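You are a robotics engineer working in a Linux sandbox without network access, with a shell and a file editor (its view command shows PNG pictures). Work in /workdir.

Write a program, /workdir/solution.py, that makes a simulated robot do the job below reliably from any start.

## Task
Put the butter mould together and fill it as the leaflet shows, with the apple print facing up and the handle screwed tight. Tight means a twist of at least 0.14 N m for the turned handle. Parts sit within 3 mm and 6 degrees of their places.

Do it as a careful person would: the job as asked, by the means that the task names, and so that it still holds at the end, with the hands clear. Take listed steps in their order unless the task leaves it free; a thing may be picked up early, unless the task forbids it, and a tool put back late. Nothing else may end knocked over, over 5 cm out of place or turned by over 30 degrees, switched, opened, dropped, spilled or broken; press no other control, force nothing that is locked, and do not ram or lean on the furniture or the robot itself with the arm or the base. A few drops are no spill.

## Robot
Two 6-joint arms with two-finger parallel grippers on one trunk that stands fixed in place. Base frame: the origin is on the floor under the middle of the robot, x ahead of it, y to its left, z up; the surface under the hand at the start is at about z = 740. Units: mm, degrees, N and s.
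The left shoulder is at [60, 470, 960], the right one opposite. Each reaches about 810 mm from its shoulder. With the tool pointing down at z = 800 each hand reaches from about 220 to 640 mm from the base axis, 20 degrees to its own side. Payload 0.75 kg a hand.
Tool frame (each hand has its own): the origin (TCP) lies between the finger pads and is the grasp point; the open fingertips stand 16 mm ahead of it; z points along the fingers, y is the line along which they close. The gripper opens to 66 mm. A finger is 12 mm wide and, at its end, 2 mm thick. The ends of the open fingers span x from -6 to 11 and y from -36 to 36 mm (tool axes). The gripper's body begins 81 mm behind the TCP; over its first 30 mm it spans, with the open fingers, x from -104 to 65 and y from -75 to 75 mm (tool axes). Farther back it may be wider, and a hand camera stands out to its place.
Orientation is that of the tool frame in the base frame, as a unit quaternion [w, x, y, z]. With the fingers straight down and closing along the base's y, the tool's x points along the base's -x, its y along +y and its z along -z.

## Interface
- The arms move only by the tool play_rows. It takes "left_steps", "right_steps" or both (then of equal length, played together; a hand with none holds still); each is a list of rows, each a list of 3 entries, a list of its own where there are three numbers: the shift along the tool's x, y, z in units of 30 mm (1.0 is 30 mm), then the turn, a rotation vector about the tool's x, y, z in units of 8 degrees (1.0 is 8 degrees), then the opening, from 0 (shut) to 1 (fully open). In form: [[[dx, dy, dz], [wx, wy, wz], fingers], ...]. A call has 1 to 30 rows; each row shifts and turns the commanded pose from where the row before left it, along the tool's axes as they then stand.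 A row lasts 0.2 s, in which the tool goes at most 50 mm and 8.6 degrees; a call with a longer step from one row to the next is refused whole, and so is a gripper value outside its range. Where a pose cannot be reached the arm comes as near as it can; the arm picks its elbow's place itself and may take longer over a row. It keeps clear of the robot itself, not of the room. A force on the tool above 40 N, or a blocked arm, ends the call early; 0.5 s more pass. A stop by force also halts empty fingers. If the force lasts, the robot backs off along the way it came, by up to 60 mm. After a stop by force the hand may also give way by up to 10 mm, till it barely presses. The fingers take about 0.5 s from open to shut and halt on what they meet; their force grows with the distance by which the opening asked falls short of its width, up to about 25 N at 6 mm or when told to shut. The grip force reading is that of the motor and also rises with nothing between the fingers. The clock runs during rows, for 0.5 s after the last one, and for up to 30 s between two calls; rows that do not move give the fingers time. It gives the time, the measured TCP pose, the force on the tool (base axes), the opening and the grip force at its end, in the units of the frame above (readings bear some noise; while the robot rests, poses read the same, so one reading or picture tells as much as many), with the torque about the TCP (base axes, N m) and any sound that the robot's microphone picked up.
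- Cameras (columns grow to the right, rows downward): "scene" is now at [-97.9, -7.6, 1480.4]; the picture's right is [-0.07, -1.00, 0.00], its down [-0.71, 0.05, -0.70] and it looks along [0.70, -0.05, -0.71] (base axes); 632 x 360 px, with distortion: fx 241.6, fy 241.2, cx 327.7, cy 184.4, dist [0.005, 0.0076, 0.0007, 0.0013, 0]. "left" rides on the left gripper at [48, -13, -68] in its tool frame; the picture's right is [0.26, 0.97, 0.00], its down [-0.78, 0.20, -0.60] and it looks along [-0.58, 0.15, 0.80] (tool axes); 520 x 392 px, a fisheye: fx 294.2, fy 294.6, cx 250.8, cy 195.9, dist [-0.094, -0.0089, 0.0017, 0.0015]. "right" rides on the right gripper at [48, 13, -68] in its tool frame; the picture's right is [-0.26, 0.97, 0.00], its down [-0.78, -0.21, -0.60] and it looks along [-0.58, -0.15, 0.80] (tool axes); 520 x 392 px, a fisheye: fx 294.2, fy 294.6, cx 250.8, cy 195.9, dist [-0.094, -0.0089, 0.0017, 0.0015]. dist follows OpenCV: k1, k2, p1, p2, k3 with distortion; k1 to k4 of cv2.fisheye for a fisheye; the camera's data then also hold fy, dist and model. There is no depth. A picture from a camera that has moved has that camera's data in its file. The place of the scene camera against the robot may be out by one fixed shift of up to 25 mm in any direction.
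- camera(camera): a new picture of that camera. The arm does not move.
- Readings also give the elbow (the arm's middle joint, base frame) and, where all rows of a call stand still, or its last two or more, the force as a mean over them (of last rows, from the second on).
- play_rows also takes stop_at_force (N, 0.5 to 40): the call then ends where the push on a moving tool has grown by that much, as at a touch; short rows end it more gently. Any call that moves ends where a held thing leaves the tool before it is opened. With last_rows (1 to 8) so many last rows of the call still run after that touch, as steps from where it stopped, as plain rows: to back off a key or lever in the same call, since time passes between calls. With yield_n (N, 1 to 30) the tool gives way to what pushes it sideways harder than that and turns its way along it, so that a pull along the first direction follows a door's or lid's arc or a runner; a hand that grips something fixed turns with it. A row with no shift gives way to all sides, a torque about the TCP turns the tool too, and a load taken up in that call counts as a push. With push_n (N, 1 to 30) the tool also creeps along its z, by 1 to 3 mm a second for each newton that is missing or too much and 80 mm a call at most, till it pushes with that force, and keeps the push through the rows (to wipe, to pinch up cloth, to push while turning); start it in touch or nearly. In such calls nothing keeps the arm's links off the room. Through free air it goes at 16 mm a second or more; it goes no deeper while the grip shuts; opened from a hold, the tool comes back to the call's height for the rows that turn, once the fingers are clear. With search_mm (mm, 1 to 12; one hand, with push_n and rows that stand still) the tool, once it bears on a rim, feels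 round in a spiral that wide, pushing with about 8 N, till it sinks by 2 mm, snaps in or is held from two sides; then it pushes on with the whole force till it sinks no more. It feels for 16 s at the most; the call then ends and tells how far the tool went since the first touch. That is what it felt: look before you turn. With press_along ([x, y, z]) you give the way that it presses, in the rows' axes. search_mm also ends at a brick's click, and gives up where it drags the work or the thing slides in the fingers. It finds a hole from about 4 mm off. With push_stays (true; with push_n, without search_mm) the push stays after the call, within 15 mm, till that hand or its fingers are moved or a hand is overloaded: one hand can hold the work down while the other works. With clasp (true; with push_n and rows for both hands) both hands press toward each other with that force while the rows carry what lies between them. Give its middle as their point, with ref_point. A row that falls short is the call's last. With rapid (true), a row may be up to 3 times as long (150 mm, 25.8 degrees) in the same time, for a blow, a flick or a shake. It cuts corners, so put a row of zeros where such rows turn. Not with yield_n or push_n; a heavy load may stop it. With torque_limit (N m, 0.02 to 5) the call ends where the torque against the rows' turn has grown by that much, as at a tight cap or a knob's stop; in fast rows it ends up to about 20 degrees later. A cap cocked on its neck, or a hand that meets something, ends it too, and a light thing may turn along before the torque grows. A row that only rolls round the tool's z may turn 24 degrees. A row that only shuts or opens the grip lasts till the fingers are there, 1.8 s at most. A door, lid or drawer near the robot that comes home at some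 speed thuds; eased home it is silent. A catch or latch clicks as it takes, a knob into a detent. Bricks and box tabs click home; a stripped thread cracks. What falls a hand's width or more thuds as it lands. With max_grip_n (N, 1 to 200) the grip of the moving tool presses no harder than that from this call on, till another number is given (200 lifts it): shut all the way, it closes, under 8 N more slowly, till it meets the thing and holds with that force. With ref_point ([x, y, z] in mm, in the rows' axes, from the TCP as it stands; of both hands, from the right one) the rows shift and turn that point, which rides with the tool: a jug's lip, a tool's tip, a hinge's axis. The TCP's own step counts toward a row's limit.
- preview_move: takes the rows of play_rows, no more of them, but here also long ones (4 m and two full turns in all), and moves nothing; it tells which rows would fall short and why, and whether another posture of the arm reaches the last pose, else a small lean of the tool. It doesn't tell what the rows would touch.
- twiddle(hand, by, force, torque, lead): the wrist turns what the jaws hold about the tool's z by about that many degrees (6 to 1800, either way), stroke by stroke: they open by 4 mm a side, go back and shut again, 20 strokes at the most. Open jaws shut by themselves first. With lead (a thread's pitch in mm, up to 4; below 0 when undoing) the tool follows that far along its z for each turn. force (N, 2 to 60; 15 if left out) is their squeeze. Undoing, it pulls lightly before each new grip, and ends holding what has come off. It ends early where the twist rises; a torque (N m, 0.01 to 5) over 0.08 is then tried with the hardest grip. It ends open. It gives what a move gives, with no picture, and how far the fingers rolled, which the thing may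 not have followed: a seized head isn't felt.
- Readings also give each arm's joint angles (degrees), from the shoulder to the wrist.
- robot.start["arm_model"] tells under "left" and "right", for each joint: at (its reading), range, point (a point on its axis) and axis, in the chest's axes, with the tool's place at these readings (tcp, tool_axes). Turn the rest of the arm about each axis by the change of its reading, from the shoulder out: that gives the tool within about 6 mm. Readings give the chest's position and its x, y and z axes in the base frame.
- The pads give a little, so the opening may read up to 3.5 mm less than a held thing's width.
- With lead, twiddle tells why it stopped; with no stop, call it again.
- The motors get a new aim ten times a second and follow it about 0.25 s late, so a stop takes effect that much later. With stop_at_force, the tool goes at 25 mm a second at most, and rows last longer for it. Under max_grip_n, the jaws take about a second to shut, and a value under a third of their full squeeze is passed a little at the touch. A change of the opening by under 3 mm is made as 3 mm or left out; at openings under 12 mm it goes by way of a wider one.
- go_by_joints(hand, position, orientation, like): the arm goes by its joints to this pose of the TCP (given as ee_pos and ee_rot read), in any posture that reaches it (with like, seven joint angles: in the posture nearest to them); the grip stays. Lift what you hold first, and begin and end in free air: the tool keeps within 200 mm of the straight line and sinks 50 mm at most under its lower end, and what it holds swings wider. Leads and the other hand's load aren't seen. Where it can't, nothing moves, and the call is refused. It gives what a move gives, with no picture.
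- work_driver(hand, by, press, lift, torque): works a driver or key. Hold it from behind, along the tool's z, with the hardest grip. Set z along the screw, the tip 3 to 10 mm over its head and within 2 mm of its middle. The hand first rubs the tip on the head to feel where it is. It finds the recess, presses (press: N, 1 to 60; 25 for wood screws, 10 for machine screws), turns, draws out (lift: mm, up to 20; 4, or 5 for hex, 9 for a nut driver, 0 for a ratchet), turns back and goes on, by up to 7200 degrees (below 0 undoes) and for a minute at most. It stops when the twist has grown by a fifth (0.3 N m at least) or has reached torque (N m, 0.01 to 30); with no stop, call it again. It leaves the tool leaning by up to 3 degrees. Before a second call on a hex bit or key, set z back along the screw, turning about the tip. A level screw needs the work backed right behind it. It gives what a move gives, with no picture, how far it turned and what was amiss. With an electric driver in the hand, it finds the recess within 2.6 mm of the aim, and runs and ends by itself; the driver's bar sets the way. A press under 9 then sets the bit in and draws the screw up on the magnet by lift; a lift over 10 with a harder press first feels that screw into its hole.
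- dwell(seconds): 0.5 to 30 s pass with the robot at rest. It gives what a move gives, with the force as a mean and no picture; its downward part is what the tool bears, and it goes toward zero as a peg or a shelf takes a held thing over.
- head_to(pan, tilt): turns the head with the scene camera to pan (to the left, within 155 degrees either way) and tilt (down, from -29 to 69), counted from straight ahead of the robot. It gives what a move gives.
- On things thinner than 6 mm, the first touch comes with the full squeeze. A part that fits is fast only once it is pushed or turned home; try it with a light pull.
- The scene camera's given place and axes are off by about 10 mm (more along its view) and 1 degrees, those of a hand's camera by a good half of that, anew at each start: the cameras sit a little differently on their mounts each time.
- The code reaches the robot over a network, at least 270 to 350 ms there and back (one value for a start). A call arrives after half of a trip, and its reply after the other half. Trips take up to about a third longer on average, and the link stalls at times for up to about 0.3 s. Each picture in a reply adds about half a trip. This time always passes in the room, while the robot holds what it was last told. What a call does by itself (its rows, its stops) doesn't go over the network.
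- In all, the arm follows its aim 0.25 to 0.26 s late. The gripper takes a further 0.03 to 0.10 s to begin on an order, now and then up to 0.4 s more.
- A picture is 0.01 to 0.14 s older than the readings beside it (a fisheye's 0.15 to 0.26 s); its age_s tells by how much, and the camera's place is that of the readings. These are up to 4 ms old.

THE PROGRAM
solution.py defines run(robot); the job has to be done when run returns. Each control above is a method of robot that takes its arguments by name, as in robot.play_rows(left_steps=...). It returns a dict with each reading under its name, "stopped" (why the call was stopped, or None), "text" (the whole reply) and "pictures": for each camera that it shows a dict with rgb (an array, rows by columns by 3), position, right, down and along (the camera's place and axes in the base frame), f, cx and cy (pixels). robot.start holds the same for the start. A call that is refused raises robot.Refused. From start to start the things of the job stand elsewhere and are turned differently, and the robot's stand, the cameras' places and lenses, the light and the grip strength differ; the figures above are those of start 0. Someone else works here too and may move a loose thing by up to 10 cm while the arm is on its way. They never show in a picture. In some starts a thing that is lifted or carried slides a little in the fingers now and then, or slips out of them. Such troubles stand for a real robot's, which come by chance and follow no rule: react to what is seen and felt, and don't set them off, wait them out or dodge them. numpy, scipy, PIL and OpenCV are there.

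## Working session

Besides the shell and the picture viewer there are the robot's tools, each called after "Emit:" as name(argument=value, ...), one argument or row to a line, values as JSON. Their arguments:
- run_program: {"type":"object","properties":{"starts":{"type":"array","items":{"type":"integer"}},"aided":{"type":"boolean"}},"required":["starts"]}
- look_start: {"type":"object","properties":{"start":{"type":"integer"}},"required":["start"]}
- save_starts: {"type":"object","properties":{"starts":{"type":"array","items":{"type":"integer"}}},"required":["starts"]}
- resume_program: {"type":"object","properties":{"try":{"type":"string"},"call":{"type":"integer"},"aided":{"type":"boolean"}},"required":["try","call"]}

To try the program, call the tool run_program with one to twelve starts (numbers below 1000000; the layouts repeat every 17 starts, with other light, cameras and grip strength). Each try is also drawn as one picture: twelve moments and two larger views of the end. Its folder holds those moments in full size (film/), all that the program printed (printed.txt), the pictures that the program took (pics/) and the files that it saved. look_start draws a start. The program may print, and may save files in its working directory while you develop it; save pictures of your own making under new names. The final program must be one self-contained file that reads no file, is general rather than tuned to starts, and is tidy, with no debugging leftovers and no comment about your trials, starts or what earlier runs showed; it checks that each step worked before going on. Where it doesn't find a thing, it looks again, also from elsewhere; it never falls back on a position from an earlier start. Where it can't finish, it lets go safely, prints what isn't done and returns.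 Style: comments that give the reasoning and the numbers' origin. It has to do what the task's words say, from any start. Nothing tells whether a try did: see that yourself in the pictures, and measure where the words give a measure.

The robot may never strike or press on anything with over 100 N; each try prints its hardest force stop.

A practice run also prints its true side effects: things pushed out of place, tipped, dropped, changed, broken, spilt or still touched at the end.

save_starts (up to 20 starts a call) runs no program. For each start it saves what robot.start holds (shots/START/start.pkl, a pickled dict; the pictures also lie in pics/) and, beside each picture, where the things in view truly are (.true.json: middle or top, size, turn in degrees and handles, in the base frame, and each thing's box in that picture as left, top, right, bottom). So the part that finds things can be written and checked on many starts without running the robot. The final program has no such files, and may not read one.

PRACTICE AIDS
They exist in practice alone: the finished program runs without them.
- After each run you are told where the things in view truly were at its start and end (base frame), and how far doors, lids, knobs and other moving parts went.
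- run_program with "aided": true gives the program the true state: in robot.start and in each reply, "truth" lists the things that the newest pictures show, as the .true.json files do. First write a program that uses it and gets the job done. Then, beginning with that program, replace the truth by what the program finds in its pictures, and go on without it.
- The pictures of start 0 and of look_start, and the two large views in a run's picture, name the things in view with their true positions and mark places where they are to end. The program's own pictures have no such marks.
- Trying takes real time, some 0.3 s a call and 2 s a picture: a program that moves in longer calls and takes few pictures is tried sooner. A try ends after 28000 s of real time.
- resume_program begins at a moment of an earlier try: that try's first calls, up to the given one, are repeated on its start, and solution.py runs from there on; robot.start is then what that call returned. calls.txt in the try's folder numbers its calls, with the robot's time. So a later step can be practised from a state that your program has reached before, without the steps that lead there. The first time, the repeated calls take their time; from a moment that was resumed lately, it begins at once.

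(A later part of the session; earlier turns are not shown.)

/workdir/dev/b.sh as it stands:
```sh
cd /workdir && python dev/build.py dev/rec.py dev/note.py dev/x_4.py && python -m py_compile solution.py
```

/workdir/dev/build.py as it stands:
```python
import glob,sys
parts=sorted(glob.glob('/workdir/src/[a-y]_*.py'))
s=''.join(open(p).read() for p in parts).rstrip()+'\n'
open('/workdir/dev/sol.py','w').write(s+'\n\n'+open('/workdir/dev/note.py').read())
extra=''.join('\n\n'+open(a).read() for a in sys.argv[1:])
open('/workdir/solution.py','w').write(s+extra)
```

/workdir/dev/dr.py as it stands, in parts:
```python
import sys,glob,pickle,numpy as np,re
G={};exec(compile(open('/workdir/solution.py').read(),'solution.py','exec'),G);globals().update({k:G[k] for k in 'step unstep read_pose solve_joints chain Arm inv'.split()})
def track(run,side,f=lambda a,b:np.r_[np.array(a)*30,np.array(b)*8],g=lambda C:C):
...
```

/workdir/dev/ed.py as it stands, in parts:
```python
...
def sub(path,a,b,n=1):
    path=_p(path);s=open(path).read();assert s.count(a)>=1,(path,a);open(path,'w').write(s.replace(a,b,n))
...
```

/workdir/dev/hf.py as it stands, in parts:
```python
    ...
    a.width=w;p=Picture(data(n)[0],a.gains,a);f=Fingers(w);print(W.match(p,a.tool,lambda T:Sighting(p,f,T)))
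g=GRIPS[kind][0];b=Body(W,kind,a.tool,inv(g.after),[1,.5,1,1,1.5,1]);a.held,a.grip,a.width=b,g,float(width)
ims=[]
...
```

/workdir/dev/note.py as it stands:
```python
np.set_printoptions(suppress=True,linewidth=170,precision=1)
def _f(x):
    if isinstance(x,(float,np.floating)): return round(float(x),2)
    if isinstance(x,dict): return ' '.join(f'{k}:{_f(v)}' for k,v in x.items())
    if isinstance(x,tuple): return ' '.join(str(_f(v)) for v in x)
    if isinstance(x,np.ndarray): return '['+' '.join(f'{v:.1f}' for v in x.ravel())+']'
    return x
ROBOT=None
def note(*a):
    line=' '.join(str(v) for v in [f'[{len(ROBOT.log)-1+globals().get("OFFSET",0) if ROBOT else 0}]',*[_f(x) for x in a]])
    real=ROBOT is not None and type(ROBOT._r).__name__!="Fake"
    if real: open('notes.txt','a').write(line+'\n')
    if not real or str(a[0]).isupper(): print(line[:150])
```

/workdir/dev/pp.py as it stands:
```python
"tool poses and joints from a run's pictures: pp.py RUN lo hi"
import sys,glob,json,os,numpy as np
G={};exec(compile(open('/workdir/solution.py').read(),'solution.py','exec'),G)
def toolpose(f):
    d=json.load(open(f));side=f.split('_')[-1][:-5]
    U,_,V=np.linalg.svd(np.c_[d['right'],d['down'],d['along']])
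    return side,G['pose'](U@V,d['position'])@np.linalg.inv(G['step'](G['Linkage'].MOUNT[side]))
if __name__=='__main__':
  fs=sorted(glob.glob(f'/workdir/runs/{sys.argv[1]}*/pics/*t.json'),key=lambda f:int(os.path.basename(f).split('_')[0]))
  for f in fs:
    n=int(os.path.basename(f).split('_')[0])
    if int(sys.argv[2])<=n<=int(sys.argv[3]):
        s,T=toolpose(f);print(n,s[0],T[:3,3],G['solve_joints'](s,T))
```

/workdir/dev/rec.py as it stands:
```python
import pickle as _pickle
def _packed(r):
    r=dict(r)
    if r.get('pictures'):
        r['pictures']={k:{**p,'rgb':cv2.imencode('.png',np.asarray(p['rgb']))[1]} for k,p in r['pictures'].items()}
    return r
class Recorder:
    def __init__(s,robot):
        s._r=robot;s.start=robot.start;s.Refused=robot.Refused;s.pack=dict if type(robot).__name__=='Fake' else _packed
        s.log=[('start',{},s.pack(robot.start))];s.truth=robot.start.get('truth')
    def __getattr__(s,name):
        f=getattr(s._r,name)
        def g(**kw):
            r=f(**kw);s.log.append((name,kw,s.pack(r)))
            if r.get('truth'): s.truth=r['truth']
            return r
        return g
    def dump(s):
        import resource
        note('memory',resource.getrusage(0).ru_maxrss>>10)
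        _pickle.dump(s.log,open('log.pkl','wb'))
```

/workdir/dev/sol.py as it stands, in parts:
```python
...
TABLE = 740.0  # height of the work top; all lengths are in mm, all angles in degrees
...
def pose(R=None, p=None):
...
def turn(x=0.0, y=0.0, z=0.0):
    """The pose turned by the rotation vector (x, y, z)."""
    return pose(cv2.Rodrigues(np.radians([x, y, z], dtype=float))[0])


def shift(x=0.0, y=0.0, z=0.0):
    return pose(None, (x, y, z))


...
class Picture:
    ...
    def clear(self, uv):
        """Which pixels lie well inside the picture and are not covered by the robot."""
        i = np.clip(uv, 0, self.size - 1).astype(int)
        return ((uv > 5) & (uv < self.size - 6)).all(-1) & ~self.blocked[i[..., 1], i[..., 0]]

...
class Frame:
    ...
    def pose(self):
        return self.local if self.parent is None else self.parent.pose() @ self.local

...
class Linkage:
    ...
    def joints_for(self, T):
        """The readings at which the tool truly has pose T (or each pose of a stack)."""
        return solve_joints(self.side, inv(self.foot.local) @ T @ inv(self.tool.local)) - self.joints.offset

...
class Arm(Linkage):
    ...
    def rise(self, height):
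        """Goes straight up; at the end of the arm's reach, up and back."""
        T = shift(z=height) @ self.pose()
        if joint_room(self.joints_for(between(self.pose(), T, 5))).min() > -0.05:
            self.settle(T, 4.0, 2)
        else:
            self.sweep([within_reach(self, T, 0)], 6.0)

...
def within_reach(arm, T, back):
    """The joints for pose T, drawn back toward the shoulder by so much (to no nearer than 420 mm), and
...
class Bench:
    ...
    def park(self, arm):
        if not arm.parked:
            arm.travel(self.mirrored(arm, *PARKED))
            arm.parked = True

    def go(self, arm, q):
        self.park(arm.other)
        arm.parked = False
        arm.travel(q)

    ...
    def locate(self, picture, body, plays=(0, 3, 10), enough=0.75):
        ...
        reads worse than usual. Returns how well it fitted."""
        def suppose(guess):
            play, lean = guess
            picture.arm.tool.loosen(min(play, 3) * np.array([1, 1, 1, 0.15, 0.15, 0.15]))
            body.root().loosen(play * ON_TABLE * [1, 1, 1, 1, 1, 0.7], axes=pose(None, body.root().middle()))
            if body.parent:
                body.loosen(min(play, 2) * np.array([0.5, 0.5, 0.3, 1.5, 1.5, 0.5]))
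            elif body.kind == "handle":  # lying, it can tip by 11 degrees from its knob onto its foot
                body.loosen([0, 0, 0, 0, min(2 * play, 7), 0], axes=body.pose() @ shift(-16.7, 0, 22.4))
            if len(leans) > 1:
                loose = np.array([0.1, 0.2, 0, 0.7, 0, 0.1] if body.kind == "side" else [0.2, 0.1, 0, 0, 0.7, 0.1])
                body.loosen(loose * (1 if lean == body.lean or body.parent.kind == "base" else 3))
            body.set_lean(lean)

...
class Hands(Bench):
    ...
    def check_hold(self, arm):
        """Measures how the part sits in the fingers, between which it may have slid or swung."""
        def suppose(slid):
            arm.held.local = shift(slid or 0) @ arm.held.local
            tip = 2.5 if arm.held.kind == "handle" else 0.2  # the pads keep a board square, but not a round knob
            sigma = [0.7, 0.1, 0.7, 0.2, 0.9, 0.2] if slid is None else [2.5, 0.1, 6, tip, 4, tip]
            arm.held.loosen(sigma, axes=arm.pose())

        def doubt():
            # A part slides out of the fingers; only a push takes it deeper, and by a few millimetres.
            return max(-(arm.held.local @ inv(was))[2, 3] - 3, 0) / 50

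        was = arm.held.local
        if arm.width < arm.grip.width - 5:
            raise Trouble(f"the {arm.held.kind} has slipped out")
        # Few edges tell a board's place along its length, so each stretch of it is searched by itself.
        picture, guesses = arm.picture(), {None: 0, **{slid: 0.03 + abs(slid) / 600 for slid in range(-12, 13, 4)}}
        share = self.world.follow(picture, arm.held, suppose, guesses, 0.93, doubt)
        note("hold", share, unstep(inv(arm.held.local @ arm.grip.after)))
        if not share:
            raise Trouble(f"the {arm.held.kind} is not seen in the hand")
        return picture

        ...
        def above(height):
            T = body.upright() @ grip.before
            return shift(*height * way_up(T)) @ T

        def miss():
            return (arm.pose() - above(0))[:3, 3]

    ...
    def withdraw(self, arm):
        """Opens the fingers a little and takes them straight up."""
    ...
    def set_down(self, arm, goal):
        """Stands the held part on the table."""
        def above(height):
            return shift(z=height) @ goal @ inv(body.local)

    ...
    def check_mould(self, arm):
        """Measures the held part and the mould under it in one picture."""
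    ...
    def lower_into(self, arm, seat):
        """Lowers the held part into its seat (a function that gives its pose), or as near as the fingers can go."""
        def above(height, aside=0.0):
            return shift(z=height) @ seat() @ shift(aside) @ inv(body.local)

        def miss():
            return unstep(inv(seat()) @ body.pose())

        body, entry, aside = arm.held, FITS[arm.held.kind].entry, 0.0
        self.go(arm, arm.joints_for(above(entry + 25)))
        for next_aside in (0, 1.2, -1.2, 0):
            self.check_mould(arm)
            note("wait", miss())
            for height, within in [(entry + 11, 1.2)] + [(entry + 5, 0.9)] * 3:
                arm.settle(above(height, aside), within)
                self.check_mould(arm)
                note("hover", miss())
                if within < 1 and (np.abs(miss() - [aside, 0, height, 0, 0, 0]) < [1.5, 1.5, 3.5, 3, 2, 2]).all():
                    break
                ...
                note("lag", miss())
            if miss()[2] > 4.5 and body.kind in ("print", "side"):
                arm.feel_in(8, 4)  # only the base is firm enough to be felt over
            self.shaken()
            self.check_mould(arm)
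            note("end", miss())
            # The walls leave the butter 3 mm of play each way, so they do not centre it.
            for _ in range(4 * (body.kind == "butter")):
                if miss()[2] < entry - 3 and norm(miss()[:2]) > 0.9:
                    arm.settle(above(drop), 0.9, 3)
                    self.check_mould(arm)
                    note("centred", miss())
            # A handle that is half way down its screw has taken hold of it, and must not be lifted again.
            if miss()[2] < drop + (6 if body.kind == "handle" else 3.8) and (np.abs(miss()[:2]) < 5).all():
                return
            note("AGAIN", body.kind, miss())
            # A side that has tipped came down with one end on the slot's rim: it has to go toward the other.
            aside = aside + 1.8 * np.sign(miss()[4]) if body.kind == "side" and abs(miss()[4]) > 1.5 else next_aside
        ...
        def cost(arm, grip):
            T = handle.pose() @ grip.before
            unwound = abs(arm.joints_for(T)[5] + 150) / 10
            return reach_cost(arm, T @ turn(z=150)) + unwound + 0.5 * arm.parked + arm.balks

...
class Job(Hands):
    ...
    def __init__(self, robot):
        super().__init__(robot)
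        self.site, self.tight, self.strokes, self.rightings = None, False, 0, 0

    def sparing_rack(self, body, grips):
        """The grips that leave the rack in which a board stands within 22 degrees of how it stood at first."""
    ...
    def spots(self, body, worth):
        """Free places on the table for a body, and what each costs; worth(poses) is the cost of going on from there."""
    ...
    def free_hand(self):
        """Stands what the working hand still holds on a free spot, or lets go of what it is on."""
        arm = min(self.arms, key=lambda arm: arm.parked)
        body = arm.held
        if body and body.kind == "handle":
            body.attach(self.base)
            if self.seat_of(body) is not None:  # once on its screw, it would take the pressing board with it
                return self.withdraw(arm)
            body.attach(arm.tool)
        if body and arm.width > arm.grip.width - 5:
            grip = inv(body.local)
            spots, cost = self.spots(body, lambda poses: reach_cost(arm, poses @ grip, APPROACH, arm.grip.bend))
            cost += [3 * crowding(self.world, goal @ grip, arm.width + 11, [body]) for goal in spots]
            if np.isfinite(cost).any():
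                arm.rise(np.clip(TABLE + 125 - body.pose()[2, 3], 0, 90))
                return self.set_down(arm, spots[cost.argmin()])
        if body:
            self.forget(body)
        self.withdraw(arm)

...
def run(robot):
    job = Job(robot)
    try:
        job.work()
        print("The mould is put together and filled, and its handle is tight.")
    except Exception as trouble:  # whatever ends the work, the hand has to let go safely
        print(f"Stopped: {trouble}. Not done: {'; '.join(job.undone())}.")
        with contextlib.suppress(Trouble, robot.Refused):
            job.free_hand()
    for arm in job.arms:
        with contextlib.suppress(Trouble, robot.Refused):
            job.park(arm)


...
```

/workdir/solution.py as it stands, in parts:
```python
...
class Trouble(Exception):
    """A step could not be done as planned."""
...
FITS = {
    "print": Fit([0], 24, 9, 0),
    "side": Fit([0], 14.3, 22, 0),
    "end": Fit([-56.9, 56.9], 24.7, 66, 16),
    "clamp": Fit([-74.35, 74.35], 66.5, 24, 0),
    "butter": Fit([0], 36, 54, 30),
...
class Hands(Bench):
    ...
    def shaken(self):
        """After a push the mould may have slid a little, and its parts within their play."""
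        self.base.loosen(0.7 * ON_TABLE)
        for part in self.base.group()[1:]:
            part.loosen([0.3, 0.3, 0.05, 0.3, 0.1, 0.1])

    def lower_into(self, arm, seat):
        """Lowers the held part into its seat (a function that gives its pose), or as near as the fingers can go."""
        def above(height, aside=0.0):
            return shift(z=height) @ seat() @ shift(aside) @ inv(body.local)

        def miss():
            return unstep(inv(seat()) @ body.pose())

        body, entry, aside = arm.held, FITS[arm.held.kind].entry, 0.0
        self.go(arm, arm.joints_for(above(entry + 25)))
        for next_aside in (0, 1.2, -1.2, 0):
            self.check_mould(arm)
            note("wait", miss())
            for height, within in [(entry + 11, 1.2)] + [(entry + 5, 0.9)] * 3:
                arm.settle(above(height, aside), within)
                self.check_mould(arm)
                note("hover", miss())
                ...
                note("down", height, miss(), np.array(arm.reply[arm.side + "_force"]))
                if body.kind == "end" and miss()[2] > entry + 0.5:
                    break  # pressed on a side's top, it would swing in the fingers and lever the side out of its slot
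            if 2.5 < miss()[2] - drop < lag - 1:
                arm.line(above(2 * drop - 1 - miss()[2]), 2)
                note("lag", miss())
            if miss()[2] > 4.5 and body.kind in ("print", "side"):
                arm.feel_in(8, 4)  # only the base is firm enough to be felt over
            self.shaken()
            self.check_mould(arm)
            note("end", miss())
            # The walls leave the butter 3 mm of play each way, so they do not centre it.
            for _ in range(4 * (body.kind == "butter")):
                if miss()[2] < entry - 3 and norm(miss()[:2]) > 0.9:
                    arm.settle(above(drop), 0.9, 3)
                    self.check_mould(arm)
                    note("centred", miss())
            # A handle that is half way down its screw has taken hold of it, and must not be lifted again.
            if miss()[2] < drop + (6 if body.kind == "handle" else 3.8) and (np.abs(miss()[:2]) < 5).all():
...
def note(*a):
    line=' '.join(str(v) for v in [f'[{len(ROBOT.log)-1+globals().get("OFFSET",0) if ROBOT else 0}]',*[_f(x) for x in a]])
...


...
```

```bash
cd /workdir/dev; cat ed.py res.sh x_4.py; python - <<'EOF'
from ed import *
sub('h_job','''        def suppose(slid):
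            arm.held.local = shift(slid or 0) @ arm.held.local
            tip = 2.5 if arm.held.kind == "handle" else 0.2  # the pads keep a board square, but not a round knob
            sigma = [0.7, 0.1, 0.7, 0.2, 0.9, 0.2] if slid is None else [2.5, 0.1, 6, tip, 4, tip]
''','''        def suppose(guess):
            slid, swung = guess or (0, 0)
            arm.held.local = shift(slid, 0, 10) @ turn(y=swung) @ shift(z=-10) @ arm.held.local  # about the tips
            tip = 2.5 if arm.held.kind == "handle" else 0.2  # the pads keep a board square, but not a round knob
            sigma = [2.5, 0.1, 6, tip, 4, tip] if guess else [0.7, 0.1, 0.7, 0.2, 0.9, 0.2]
''')
sub('h_job','''        picture, guesses = arm.picture(), {None: 0, **{slid: 0.03 + abs(slid) / 600 for slid in range(-12, 13, 4)}}
''','''        guesses = {None: 0, **{(slid, 0): 0.03 + abs(slid) / 600 for slid in range(-12, 13, 4)}}
        if arm.held.kind == "butter":  # in its light grip, a touch at one end swings it far
            guesses.update({(0, swung): 0.08 for swung in (-30, -15, 15, 30)})
        picture = arm.picture()
''')
sub('h_job','''        self.go(arm, arm.joints_for(above(entry + 25)))
''','''        if body.kind == "butter":
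            # From straight above, it can hide the whole mould. So that is first measured from a step back,
            # and from a step toward the camera's side.
            for offset in ((90, 0), (20, 65 * np.sign(arm.MOUNT[arm.side][1]))):
                T = above(entry + 30)
                self.go(arm, within_reach(arm, shift(*T[:2, :2] @ offset) @ T, 0))
                self.check_mould(arm)
        self.go(arm, arm.joints_for(above(entry + 25)))
''')
sub('h_job','''                if miss()[2] < entry - 3 and norm(miss()[:2]) > 0.9:
''','''                if miss()[2] < entry - 3 and norm(miss()[:2]) > 0.9 and abs(miss()[4]) < 6:
''')
sub('i_steps','''            if np.isfinite(cost).any():
                arm.rise(np.clip(TABLE + 125 - body.pose()[2, 3], 0, 90))
                return self.set_down(arm, spots[cost.argmin()])
''','''            # What was in the way at a spot that failed is not known, so the next one is well away from it.
            cost += 5 * sum(norm((spots - failed)[:, :3, 3], axis=1) < 150 for failed in self.failed_spots)
            if np.isfinite(cost).any():
                goal = spots[cost.argmin()]
                self.failed_spots.append(goal)
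                # The part may hang lower than is known: it goes level, well over the clamps (103 mm), and then down.
                arm.rise(np.clip(TABLE + 145 - body.pose()[2, 3], 0, 100))
                self.go(arm, within_reach(arm, shift(z=(body.pose() - goal)[2, 3]) @ goal @ grip, 0))
                self.set_down(arm, goal)
                return self.failed_spots.clear()
''')
sub('i_steps','''        self.site, self.tight, self.strokes, self.rightings = None, False, 0, 0
''','''        self.site, self.tight, self.strokes, self.rightings = None, False, 0, 0
        self.failed_spots = []  # where a held part could not be put down after a mishap
''')
sub('i_steps','''        with contextlib.suppress(Trouble, robot.Refused):
            job.park(arm)''','''        with contextlib.suppress(Trouble, robot.Refused):
            if arm.held:
                job.withdraw(arm)
            job.park(arm)''')
EOF
grep -H "plan butter" ../runs/05*/notes.txt | grep -v inf
```

```text
import os
def _p(path): return '/workdir/'+path if os.path.exists('/workdir/'+path) else f'/workdir/src/{path}.py'
def sub(path,a,b,n=1):
    path=_p(path);s=open(path).read();assert s.count(a)>=1,(path,a);open(path,'w').write(s.replace(a,b,n))
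def between(path,a,b,new):
    "replace from the start of a up to the start of b"
    path=_p(path);s=open(path).read();i=s.index(a);j=s.index(b,i) if b else len(s);open(path,'w').write(s[:i]+new+s[j:])
# res.sh RUN CK STEPS: builds a program that resumes at a checkpoint and ends after so many steps
cd /workdir; cat > tmp/res.py <<X
RESUME='/workdir/runs/$1/ck$2.pkl'
_ck=checkpoint;_n=[0]
def checkpoint(J):
    _n[0]+=1
    if _n[0]>$3: raise SystemExit
    _ck(J)
X
python dev/build.py dev/rec.py dev/note.py dev/x_4.py tmp/res.py
RESUME=None
def checkpoint(J):
    if not hasattr(J.robot,"_r") or type(J.robot._r).__name__=="Fake": return
    W=J.world;r=J.robot;J.robot=None
    for a in J.arms: a.robot=None;a.reply={k:v for k,v in a.reply.items() if k!='pictures'}
    class P(_pickle.Pickler):
        def persistent_id(s,o):
            if isinstance(o,type) and o.__name__ in globals() and globals()[o.__name__] is o: return ('g',o.__name__)
            if isinstance(o,Shape): return ('s',[k for k,v in SHAPES.items() if v is o][0])
    P(open(f'ck{len(r.log)-1+OFFSET}.pkl','wb')).dump(J)
    J.robot=r
    for a in J.arms: a.robot=r
OFFSET=0
def restore(robot,path):
    global OFFSET
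    class U(_pickle.Unpickler):
        def persistent_load(s,i): return globals()[i[1]] if i[0]=='g' else SHAPES[i[1]]
    J=U(open(path,'rb')).load();J.__dict__.setdefault('homes',{});J.world.__dict__.setdefault('balked',[]);J.__dict__.setdefault('rightings',2);J.robot=robot;OFFSET=int(path.split('ck')[-1][:-4])
    for a in J.arms: a.robot=robot;a.__dict__.setdefault('balks',0)
    return J
_run=run;_Job=Job
def run(robot):
    global ROBOT
    ROBOT=robot=Recorder(robot)
    if RESUME:
        J=restore(robot,RESUME);J.survey0=J.survey
        def first(*a): del J.survey,J.calibrate,J.survey0
        J.survey=first;J.calibrate=lambda:None
        _Job.__init__=lambda s,r:None;_Job.__new__=lambda c,*a:J
    try: _run(robot)
    except SystemExit: note('END')
    finally: robot.dump()
../runs/050_start164/notes.txt:[483] plan butter 0.0 right [3.5 0.0 42.0 0.0 180.0 0.0] 0
../runs/050_start164/notes.txt:[506] plan butter 0.0 right [3.5 0.0 42.0 0.0 180.0 0.0] 0
../runs/052_start167/notes.txt:[305] plan butter 0.0 right [3.5 0.0 42.0 0.0 180.0 0.0] 0
../runs/052_start169/notes.txt:[502] plan butter 0.01 right [3.5 0.0 42.0 0.0 180.0 0.0] 0
../runs/052_start170/notes.txt:[344] plan butter 0.0 right [3.5 0.0 42.0 0.0 180.0 0.0] 0
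../runs/052_start171/notes.txt:[336] plan butter 2.6 right [-12.1 0.0 43.7 0.0 140.0 0.0] 0
../runs/052_start172/notes.txt:[376] plan butter 0.0 right [3.5 0.0 42.0 0.0 180.0 0.0] 0
../runs/052_start173/notes.txt:[327] plan butter 0.0 right [3.5 0.0 42.0 0.0 180.0 0.0] 0
../runs/052_start174/notes.txt:[341] plan butter 0.08 right [4.6 0.0 42.0 -0.0 -170.0 -0.0] 0
../runs/052_start175/notes.txt:[415] plan butter 0.0 right [3.5 0.0 42.0 0.0 180.0 0.0] 0
../runs/052_start176/notes.txt:[316] plan butter 0.05 right [-4.1 0.0 42.1 179.8 -0.0 7.9] 0
../runs/052_start176/notes.txt:[326] plan butter 0.06 right [4.1 0.0 42.1 -0.0 -175.0 -0.0] 0
../runs/052_start177/notes.txt:[355] plan butter 0.0 right [3.5 0.0 42.0 0.0 180.0 0.0] 0
../runs/052_start181/notes.txt:[293] plan butter 0.0 right [3.5 0.0 42.0 0.0 180.0 0.0] 0
../runs/055_start200/notes.txt:[402] plan butter 0.0 right [3.5 0.0 42.0 0.0 180.0 0.0] 0
../runs/055_start204/notes.txt:[325] plan butter 0.0 right [-3.5 0.0 42.0 -180.0 0.0 0.0] 0
```

```bash
cd /workdir; sed -i "s/J.__dict__.setdefault('homes',{});/J.__dict__.setdefault('homes',{});J.__dict__.setdefault('failed_spots',[]);/" dev/x_4.py; sh dev/b.sh; cd dev; sed -i "s/g=GRIPS\[kind\]\[0\]/g=GRIPS[kind][6]/" hf.py; python hf.py 059_start213 butter left 52.5 394,402,406,426,402,426,406 | grep hold; cd ..; ls runs/052_start171/ck336.pkl runs/055_start204/ck325.pkl; sh dev/res.sh 052_start171 336 1
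```

```text
394   hold 0.96 [-1.1 -0.0 -3.2 0.5 -4.4 0.2]
402   hold 0.98 [-1.1 -0.0 -3.2 0.7 -4.4 0.2]
406   hold 0.94 [-9.8 -0.1 -0.0 0.8 23.1 0.2]
426   hold 0.89 [-9.1 -0.2 7.0 0.8 33.6 0.1]
402   hold 0.98 [-1.1 0.0 -3.2 0.8 -4.4 0.1]
426   hold 0.85 [-8.9 -0.2 6.8 0.8 33.4 0.2]
406   hold 0.96 [-10.3 -0.0 0.3 0.8 23.8 0.1]
runs/052_start171/ck336.pkl
runs/055_start204/ck325.pkl
```

Emit:
resume_program(
  try="052_start171",
  call=336,
)

```text
start 171: the program ran to its end; ended at 1228 s after 49 calls; force stops 0; side effects: none; picture: runs/060_start171/film.png
truly, at the start (base frame, mm): mould base middle [437.0, 31.0, 756.0], turned 19.0 degrees; apple print board middle [381.0, 293.0, 746.0], turned 98.0 degrees; grooved side middle [500.0, 330.0, 786.0], turned -105.0 degrees; end board middle [594.0, -162.0, 781.0], turned 22.0 degrees; mould clamp middle [596.0, 86.0, 759.0], turned 178.0 degrees; grooved side middle [554.0, 315.0, 786.0], turned 75.0 degrees; end board middle [642.0, -142.0, 781.0], turned 22.0 degrees; mould clamp middle [246.0, -109.0, 759.0], turned 134.0 degrees; butter block middle [740.0, -382.0, 762.0], turned -139.0 degrees; pressing board middle [394.0, 482.0, 755.0], turned -42.0 degrees; turned handle middle [364.0, -219.0, 757.0], turned -16.0 degrees; butter slate middle [445.0, -170.0, 743.0], turned -90.0 degrees
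truly, at the end (base frame, mm): mould base middle [336.0, 15.0, 756.0], turned -14.0 degrees; apple print board middle [336.0, 16.0, 770.0], turned 166.0 degrees; grooved side middle [328.0, -19.0, 792.0], turned -14.0 degrees; end board middle [282.0, 29.0, 797.0], turned -14.0 degrees; mould clamp middle [409.0, -3.0, 823.0], turned 166.0 degrees; grooved side middle [345.0, 50.0, 792.0], turned 166.0 degrees; end board middle [392.0, 1.0, 797.0], turned -14.0 degrees; mould clamp middle [266.0, 34.0, 823.0], turned 166.0 degrees; butter block middle [337.0, 15.0, 798.0], turned 165.0 degrees; pressing board middle [394.0, 482.0, 755.0], turned -42.0 degrees; turned handle middle [364.0, -219.0, 757.0], turned -16.0 degrees; butter slate middle [445.0, -170.0, 743.0], turned -90.0 degrees; short rack middle [581.0, -173.0, 750.0], turned -93.0 degrees; long rack middle [526.0, 322.0, 750.0], turned -105.0 degrees
[385] END
```

```bash
cd /workdir; cut -c1-170 runs/060_start171/notes.txt; sh dev/res.sh 055_start204 325 1; python - <<'EOF'
s=open('/workdir/solution.py').read()
a="body, entry, aside = arm.held, FITS[arm.held.kind].entry, 0.0"
assert a in s
open('/workdir/solution.py','w').write(s.replace(a,a.replace('0.0','-8.0')))
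EOF
```

```text
[336] plan butter 2.6 right [-12.1 0.0 43.7 0.0 140.0 0.0] 0
[338] confirm butter 1.0 [-0.9 3.0 1.3 -0.5 0.5 -0.4]
[341] confirm butter 0.97 [-0.7 0.0 0.3 -0.1 -0.4 -0.0]
[345] at grip [6.2 0.1 4.2 -0.1 0.7 0.4]
[349] confirm butter 0.97 [-0.6 0.4 0.0 -0.1 0.0 -0.0]
[352] at grip [1.9 0.5 1.7 -0.1 -0.1 -0.2]
[353] gripped 52.4 5.3
[357] hold 0.98 [1.5 0.0 1.5 0.1 0.6 0.1]
[360] hold 0.92 [1.8 -0.1 1.7 0.3 0.3 0.3]
[360] mould [('base', 0.9), ('side', 0.86), ('clamp', 0.97)]
[362] hold 0.87 [1.7 -0.0 1.8 0.3 0.4 0.2]
[362] mould [('side', 0.89), ('end', 0.7), ('clamp', 0.95)]
[364] hold 0.88 [1.6 -0.0 1.7 0.3 0.4 0.2]
[364] mould [('base', 1.0), ('side', 0.96), ('side', 0.87), ('end', 0.77), ('clamp', 0.87)]
[364] wait [-6.6 -1.0 74.4 -0.7 1.2 0.8]
[369] hold 0.89 [1.6 -0.1 1.7 0.3 0.3 0.3]
[369] mould [('side', 0.97), ('side', 0.88), ('end', 0.89), ('clamp', 0.89)]
[369] hover [-0.6 0.0 62.2 -0.2 0.2 0.1]
[374] hold 0.88 [1.5 -0.1 1.8 0.3 0.3 0.3]
[374] mould [('side', 0.96), ('side', 0.94), ('end', 0.92), ('clamp', 0.96)]
[374] hover [-0.0 0.4 58.8 -0.0 0.0 0.1]
[375] down 50 [-0.6 0.5 51.0 0.2 0.0 -0.0] [-1.5 -3.6 -2.2]
[376] down 38 [-0.6 0.6 38.9 0.3 0.2 0.1] [1.2 3.3 -1.8]
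[377] down 32.57 [-0.8 -0.4 37.1 0.3 0.1 -0.2] [-2.0 -6.2 -0.3]
[378] lag [-0.9 0.9 31.3 0.5 0.1 -0.1]
[379] hold 0.94 [1.1 -0.2 1.7 0.3 0.7 0.4]
[379] mould [('side', 0.95), ('side', 1.0), ('end', 0.96), ('clamp', 0.91)]
[379] end [-0.5 0.9 30.8 0.4 -0.3 0.0]
[382] hold 0.95 [0.8 -0.2 1.4 0.2 1.1 0.4]
[382] mould [('side', 0.93), ('side', 1.0), ('end', 0.93), ('clamp', 0.8)]
[382] centred [0.2 -0.3 33.9 -0.3 -0.5 -0.2]
[385] seated butter 0.98 [0.1 -0.4 0.1 0.2 -0.1 -0.5] [0, 0]
[385] END
[385] memory 173
```

Emit:
resume_program(
  try="055_start204",
  call=325,
)

```text
start 204: the program ran to its end; ended at 1223 s after 46 calls; force stops 0; side effects: none; picture: runs/061_start204/film.png
truly, at the start (base frame, mm): mould base middle [554.0, -38.0, 756.0], turned 99.0 degrees; apple print board middle [392.0, 120.0, 746.0], turned 152.0 degrees; grooved side middle [603.0, 261.0, 786.0], turned -103.0 degrees; end board middle [534.0, -257.0, 781.0], turned -22.0 degrees; mould clamp middle [594.0, -395.0, 759.0], turned -104.0 degrees; grooved side middle [658.0, 248.0, 786.0], turned 77.0 degrees; end board middle [583.0, -276.0, 781.0], turned -22.0 degrees; mould clamp middle [573.0, -486.0, 759.0], turned 89.0 degrees; butter block middle [359.0, -119.0, 762.0], turned 78.0 degrees; pressing board middle [484.0, 362.0, 755.0], turned -132.0 degrees; turned handle middle [660.0, -269.0, 757.0], turned -129.0 degrees; butter slate middle [445.0, -270.0, 743.0], turned -90.0 degrees; short rack middle [559.0, -267.0, 750.0], turned -112.0 degrees; long rack middle [630.0, 254.0, 750.0], turned -103.0 degrees
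truly, at the end (base frame, mm): mould base middle [326.0, -18.0, 756.0], turned 135.0 degrees; apple print board middle [327.0, -19.0, 770.0], turned 135.0 degrees; grooved side middle [302.0, -43.0, 792.0], turned -45.0 degrees; end board middle [367.0, -58.0, 797.0], turned 135.0 degrees; mould clamp middle [274.0, 34.0, 823.0], turned -46.0 degrees; grooved side middle [352.0, 7.0, 792.0], turned 135.0 degrees; end board middle [287.0, 22.0, 797.0], turned 135.0 degrees; mould clamp middle [380.0, -70.0, 823.0], turned 134.0 degrees; butter block middle [327.0, -18.0, 798.0], turned 135.0 degrees; pressing board middle [484.0, 362.0, 755.0], turned -132.0 degrees; turned handle middle [660.0, -269.0, 757.0], turned -129.0 degrees; butter slate middle [445.0, -270.0, 743.0], turned -90.0 degrees; short rack middle [558.0, -267.0, 750.0], turned -112.0 degrees; long rack middle [590.0, 257.0, 750.0], turned -80.0 degrees
[354] AGAIN butter [-14.1 -0.4 33.5 0.0 27.0 0.2]
[371] END
```

```bash
cd /workdir; cut -c1-150 runs/061_start204/notes.txt
```

```text
[325] plan butter 0.0 right [-3.5 0.0 42.0 -180.0 0.0 0.0] 0
[327] confirm butter 0.98 [0.1 1.8 1.0 0.0 -0.0 0.1]
[330] confirm butter 0.99 [-0.4 0.1 0.3 -0.0 0.1 0.1]
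[331] at grip [-0.2 -0.3 -1.0 -0.0 -0.1 0.1]
[332] gripped 52.5 6.0
[335] hold 0.92 [0.5 0.1 -1.3 0.3 0.3 0.1]
[338] hold 0.82 [0.3 0.1 -1.0 0.4 -0.0 0.1]
[338] mould [('base', 0.98), ('side', 0.84), ('clamp', 0.81), ('clamp', 0.94)]
[340] hold 0.95 [0.5 0.3 -1.2 0.4 -0.3 -0.1]
[340] mould [('base', 0.85), ('side', 0.77), ('side', 0.68), ('end', 0.69), ('clamp', 0.57)]
[342] hold 0.91 [0.5 0.3 -1.1 0.4 -0.3 -0.1]
[342] mould [('base', 1.0), ('side', 1.0), ('side', 0.59), ('end', 0.0), ('clamp', 0.0)]
[342] wait [-0.8 -1.4 77.8 0.1 0.3 -0.2]
[345] hold 0.92 [0.5 0.2 -1.1 0.4 -0.3 -0.1]
[345] mould [('base', 1.0), ('side', 0.98), ('side', 0.66), ('end', 0.6)]
[345] hover [-7.7 -0.1 65.2 0.2 0.1 0.2]
[350] hold 0.93 [0.5 0.2 -1.1 0.4 -0.3 -0.0]
[350] mould [('base', 1.0), ('side', 1.0), ('side', 0.72), ('end', 0.63)]
[350] hover [-7.4 -0.1 60.0 -0.0 -0.1 -0.1]
[351] down 50 [-8.0 0.4 51.9 -0.3 -0.1 -0.1] [2.9 3.8 -1.3]
[352] down 38 [-1.2 -0.4 39.0 -0.2 -0.1 -0.2] [1.7 4.0 -2.3]
[353] down 29.58 [0.6 -0.3 30.8 -0.2 -0.1 0.2] [-1.5 -1.0 -3.3]
[354] hold 0.95 [-4.5 0.1 0.7 0.3 26.8 0.0]
[354] mould [('base', 0.97), ('side', 0.95), ('side', 0.89), ('end', 0.0), ('clamp', 0.61), ('clamp', 0.93)]
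[354] end [-14.1 -0.4 33.5 0.0 27.0 0.2]
[354] AGAIN butter [-14.1 -0.4 33.5 0.0 27.0 0.2]
[356] hold 0.94 [-4.7 0.1 0.7 0.2 26.9 -0.0]
[356] mould [('base', 0.93), ('side', 0.83), ('side', 0.69), ('end', 0.56), ('print', 0.99), ('clamp', 0.73)]
[356] wait [-14.2 0.6 66.1 0.7 27.1 0.3]
[359] hold 0.95 [-4.6 0.2 0.6 0.1 26.8 0.0]
[359] mould [('base', 1.0), ('side', 0.93), ('side', 0.71), ('clamp', 0.75), ('clamp', 0.93)]
[359] hover [0.2 -0.8 66.3 0.0 -0.1 0.0]
[364] hold 0.97 [-4.7 0.1 0.7 0.1 27.0 0.1]
[364] mould [('base', 1.0), ('side', 0.83), ('clamp', 0.86), ('clamp', 0.94)]
[364] hover [0.7 -0.0 56.9 0.2 0.2 0.2]
[365] down 50 [-0.9 0.1 51.4 -0.2 -0.1 -0.1] [1.3 0.6 -1.7]
[366] down 38 [-0.3 -0.2 39.1 -0.3 -0.2 0.1] [-2.4 -1.7 -2.2]
[367] down 29.64 [-0.8 0.6 31.5 -0.2 -0.1 -0.0] [-1.8 -2.6 -2.3]
[368] hold 0.93 [-4.7 0.1 0.6 -0.0 26.9 -0.0]
[368] mould [('base', 0.8), ('side', 0.8), ('side', 0.86), ('end', 0.83), ('clamp', 0.98), ('clamp', 0.99)]
[368] end [-0.2 0.2 31.3 0.0 -0.0 -0.2]
[371] seated butter 0.96 [-0.1 0.1 -1.6 -1.0 -0.1 -0.2] [0, 0]
[371] END
[371] memory 180
```

```bash
cd /workdir; sh dev/res.sh 055_start204 325 2; python - <<'EOF'
s=open('/workdir/solution.py').read()
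a="body, entry, aside = arm.held, FITS[arm.held.kind].entry, 0.0"
assert a in s
s=s.replace(a,a.replace('0.0','-8.0*(not hasattr(self,"inj"))'))
a='''            self.shaken()
            self.check_mould(arm)
            note("end", miss())'''
assert a in s
s=s.replace(a,'''            if not hasattr(self,"inj"):
                self.inj=1
                raise Trouble("injected")
'''+a)
open('/workdir/solution.py','w').write(s)
EOF
```

```text
(no output)
```

Emit:
resume_program(
  try="055_start204",
  call=325,
)

```text
start 204: the program ran to its end; ended at 1319 s after 75 calls; force stops 0; side effects: none; picture: runs/062_start204/film.png
truly, at the start (base frame, mm): mould base middle [554.0, -38.0, 756.0], turned 99.0 degrees; apple print board middle [392.0, 120.0, 746.0], turned 152.0 degrees; grooved side middle [603.0, 261.0, 786.0], turned -103.0 degrees; end board middle [534.0, -257.0, 781.0], turned -22.0 degrees; mould clamp middle [594.0, -395.0, 759.0], turned -104.0 degrees; grooved side middle [658.0, 248.0, 786.0], turned 77.0 degrees; end board middle [583.0, -276.0, 781.0], turned -22.0 degrees; mould clamp middle [573.0, -486.0, 759.0], turned 89.0 degrees; butter block middle [359.0, -119.0, 762.0], turned 78.0 degrees; pressing board middle [484.0, 362.0, 755.0], turned -132.0 degrees; turned handle middle [660.0, -269.0, 757.0], turned -129.0 degrees; butter slate middle [445.0, -270.0, 743.0], turned -90.0 degrees; short rack middle [559.0, -267.0, 750.0], turned -112.0 degrees; long rack middle [630.0, 254.0, 750.0], turned -103.0 degrees
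truly, at the end (base frame, mm): mould base middle [326.0, -18.0, 756.0], turned 135.0 degrees; apple print board middle [327.0, -19.0, 770.0], turned 135.0 degrees; grooved side middle [302.0, -44.0, 792.0], turned -45.0 degrees; end board middle [367.0, -59.0, 797.0], turned 135.0 degrees; mould clamp middle [274.0, 33.0, 823.0], turned -45.0 degrees; grooved side middle [352.0, 6.0, 792.0], turned 135.0 degrees; end board middle [286.0, 21.0, 797.0], turned 135.0 degrees; mould clamp middle [379.0, -71.0, 823.0], turned 135.0 degrees; butter block middle [327.0, -18.0, 798.0], turned -45.0 degrees; pressing board middle [484.0, 362.0, 755.0], turned -132.0 degrees; butter slate middle [445.0, -270.0, 743.0], turned -90.0 degrees; short rack middle [558.0, -267.0, 750.0], turned -112.0 degrees; long rack middle [590.0, 257.0, 750.0], turned -80.0 degrees
[351] TROUBLE injected
Mishap: injected. Looking again.
[400] END
```

```bash
cd /workdir; cut -c1-150 runs/062_start204/notes.txt | tail -n +21 | grep -v mould
```

```text
[350] down 38 [1.3 1.1 37.6 0.0 -0.1 0.2] [1.5 4.3 -1.2]
[351] down 29.93 [1.7 0.5 30.5 -0.2 0.0 0.1] [-0.1 1.4 -1.4]
[351] TROUBLE injected
[356] hold 0.97 [-4.2 0.3 -6.9 0.5 15.8 -0.0]
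[358] set down [-0.7 -2.3 -0.4 -0.4 0.0 -0.1]
[361] confirm butter 1.0 [0.0 0.3 0.2 0.0 -0.0 -0.1]
[367] plan butter 0.0 right [-3.5 0.0 42.0 -180.0 0.0 0.0] 0
[369] confirm butter 0.99 [-0.5 -1.1 0.9 0.0 0.0 0.0]
[371] confirm butter 0.99 [0.2 0.3 0.2 0.0 -0.0 -0.0]
[372] at grip [0.4 -0.2 1.2 0.2 -0.3 0.3]
[373] gripped 52.8 4.5
[376] hold 0.94 [1.7 0.1 1.2 0.2 -0.1 -0.1]
[379] hold 0.94 [2.5 0.0 0.8 -0.2 0.2 -0.2]
[381] hold 0.87 [1.5 0.0 1.3 -0.1 0.1 -0.1]
[383] hold 0.93 [1.2 0.1 1.1 0.1 0.7 0.1]
[383] wait [0.1 2.9 78.6 0.4 0.8 0.4]
[387] hold 0.9 [1.1 0.1 1.2 0.2 0.7 0.0]
[387] hover [0.4 -1.4 64.6 -0.6 -0.3 -0.1]
[391] hold 0.9 [1.1 0.0 1.2 0.3 0.7 0.0]
[391] hover [0.6 -0.2 58.6 -0.4 -0.0 0.0]
[392] down 50 [0.5 1.2 52.4 0.0 -0.0 -0.1] [-0.4 -0.9 -2.7]
[393] down 38 [-0.7 1.6 39.9 0.1 0.1 -0.1] [0.3 0.5 -2.8]
[394] down 31.61 [0.3 1.6 33.3 0.3 -0.1 -0.1] [3.4 5.7 -1.8]
[395] hold 0.9 [1.7 0.1 1.6 0.1 -0.2 -0.1]
[395] end [0.3 2.1 33.3 0.4 -1.1 -0.3]
[397] hold 0.86 [1.7 0.1 1.3 0.1 -0.0 -0.2]
[397] centred [0.4 0.0 30.8 -0.2 -0.0 -0.1]
[400] seated butter 0.66 [0.9 0.2 0.4 0.0 -0.8 -0.5] [0, 0]
[400] END
[400] memory 201
```

```bash
cd /workdir/dev && python final.py; cd ..; python -m py_compile solution.py; grep -n -E "note\(|pickle|open\(|truth|RESUME|inj" solution.py; cp solution.py tmp/solution_063.py; diff tmp/solution_059.py solution.py; md5sum solution.py
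```

```text
unused def run
2424 lines; longest 120 over 130: 0
1865,1866c1865,1867
<         def suppose(slid):
<             arm.held.local = shift(slid or 0) @ arm.held.local
---
>         def suppose(guess):
>             slid, swung = guess or (0, 0)
>             arm.held.local = shift(slid, 0, 10) @ turn(y=swung) @ shift(z=-10) @ arm.held.local  # about the tips
1868c1869
<             sigma = [0.7, 0.1, 0.7, 0.2, 0.9, 0.2] if slid is None else [2.5, 0.1, 6, tip, 4, tip]
---
>             sigma = [2.5, 0.1, 6, tip, 4, tip] if guess else [0.7, 0.1, 0.7, 0.2, 0.9, 0.2]
1879c1880,1883
<         picture, guesses = arm.picture(), {None: 0, **{slid: 0.03 + abs(slid) / 600 for slid in range(-12, 13, 4)}}
---
>         guesses = {None: 0, **{(slid, 0): 0.03 + abs(slid) / 600 for slid in range(-12, 13, 4)}}
>         if arm.held.kind == "butter":  # in its light grip, a touch at one end swings it far
>             guesses.update({(0, swung): 0.08 for swung in (-30, -15, 15, 30)})
>         picture = arm.picture()
2033a2038,2044
>         if body.kind == "butter":
>             # From straight above, it can hide the whole mould. So that is first measured from a step back,
>             # and from a step toward the camera's side.
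>             for offset in ((90, 0), (20, 65 * np.sign(arm.MOUNT[arm.side][1]))):
>                 T = above(entry + 30)
>                 self.go(arm, within_reach(arm, shift(*T[:2, :2] @ offset) @ T, 0))
>                 self.check_mould(arm)
2062c2073
<                 if miss()[2] < entry - 3 and norm(miss()[:2]) > 0.9:
---
>                 if miss()[2] < entry - 3 and norm(miss()[:2]) > 0.9 and abs(miss()[4]) < 6:
2147a2159
>         self.failed_spots = []  # where a held part could not be put down after a mishap
2340a2353,2354
>             # What was in the way at a spot that failed is not known, so the next one is well away from it.
>             cost += 5 * sum(norm((spots - failed)[:, :3, 3], axis=1) < 150 for failed in self.failed_spots)
2342,2343c2356,2362
<                 arm.rise(np.clip(TABLE + 125 - body.pose()[2, 3], 0, 90))
<                 return self.set_down(arm, spots[cost.argmin()])
---
>                 goal = spots[cost.argmin()]
>                 self.failed_spots.append(goal)
>                 # The part may hang lower than is known: it goes level, well over the clamps (103 mm), and then down.
>                 arm.rise(np.clip(TABLE + 145 - body.pose()[2, 3], 0, 100))
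>                 self.go(arm, within_reach(arm, shift(z=(body.pose() - goal)[2, 3]) @ goal @ grip, 0))
>                 self.set_down(arm, goal)
>                 return self.failed_spots.clear()
2401a2421,2422
>             if arm.held:
>                 job.withdraw(arm)
926ebe0703de394bef2104bce4bd4324  solution.py
```

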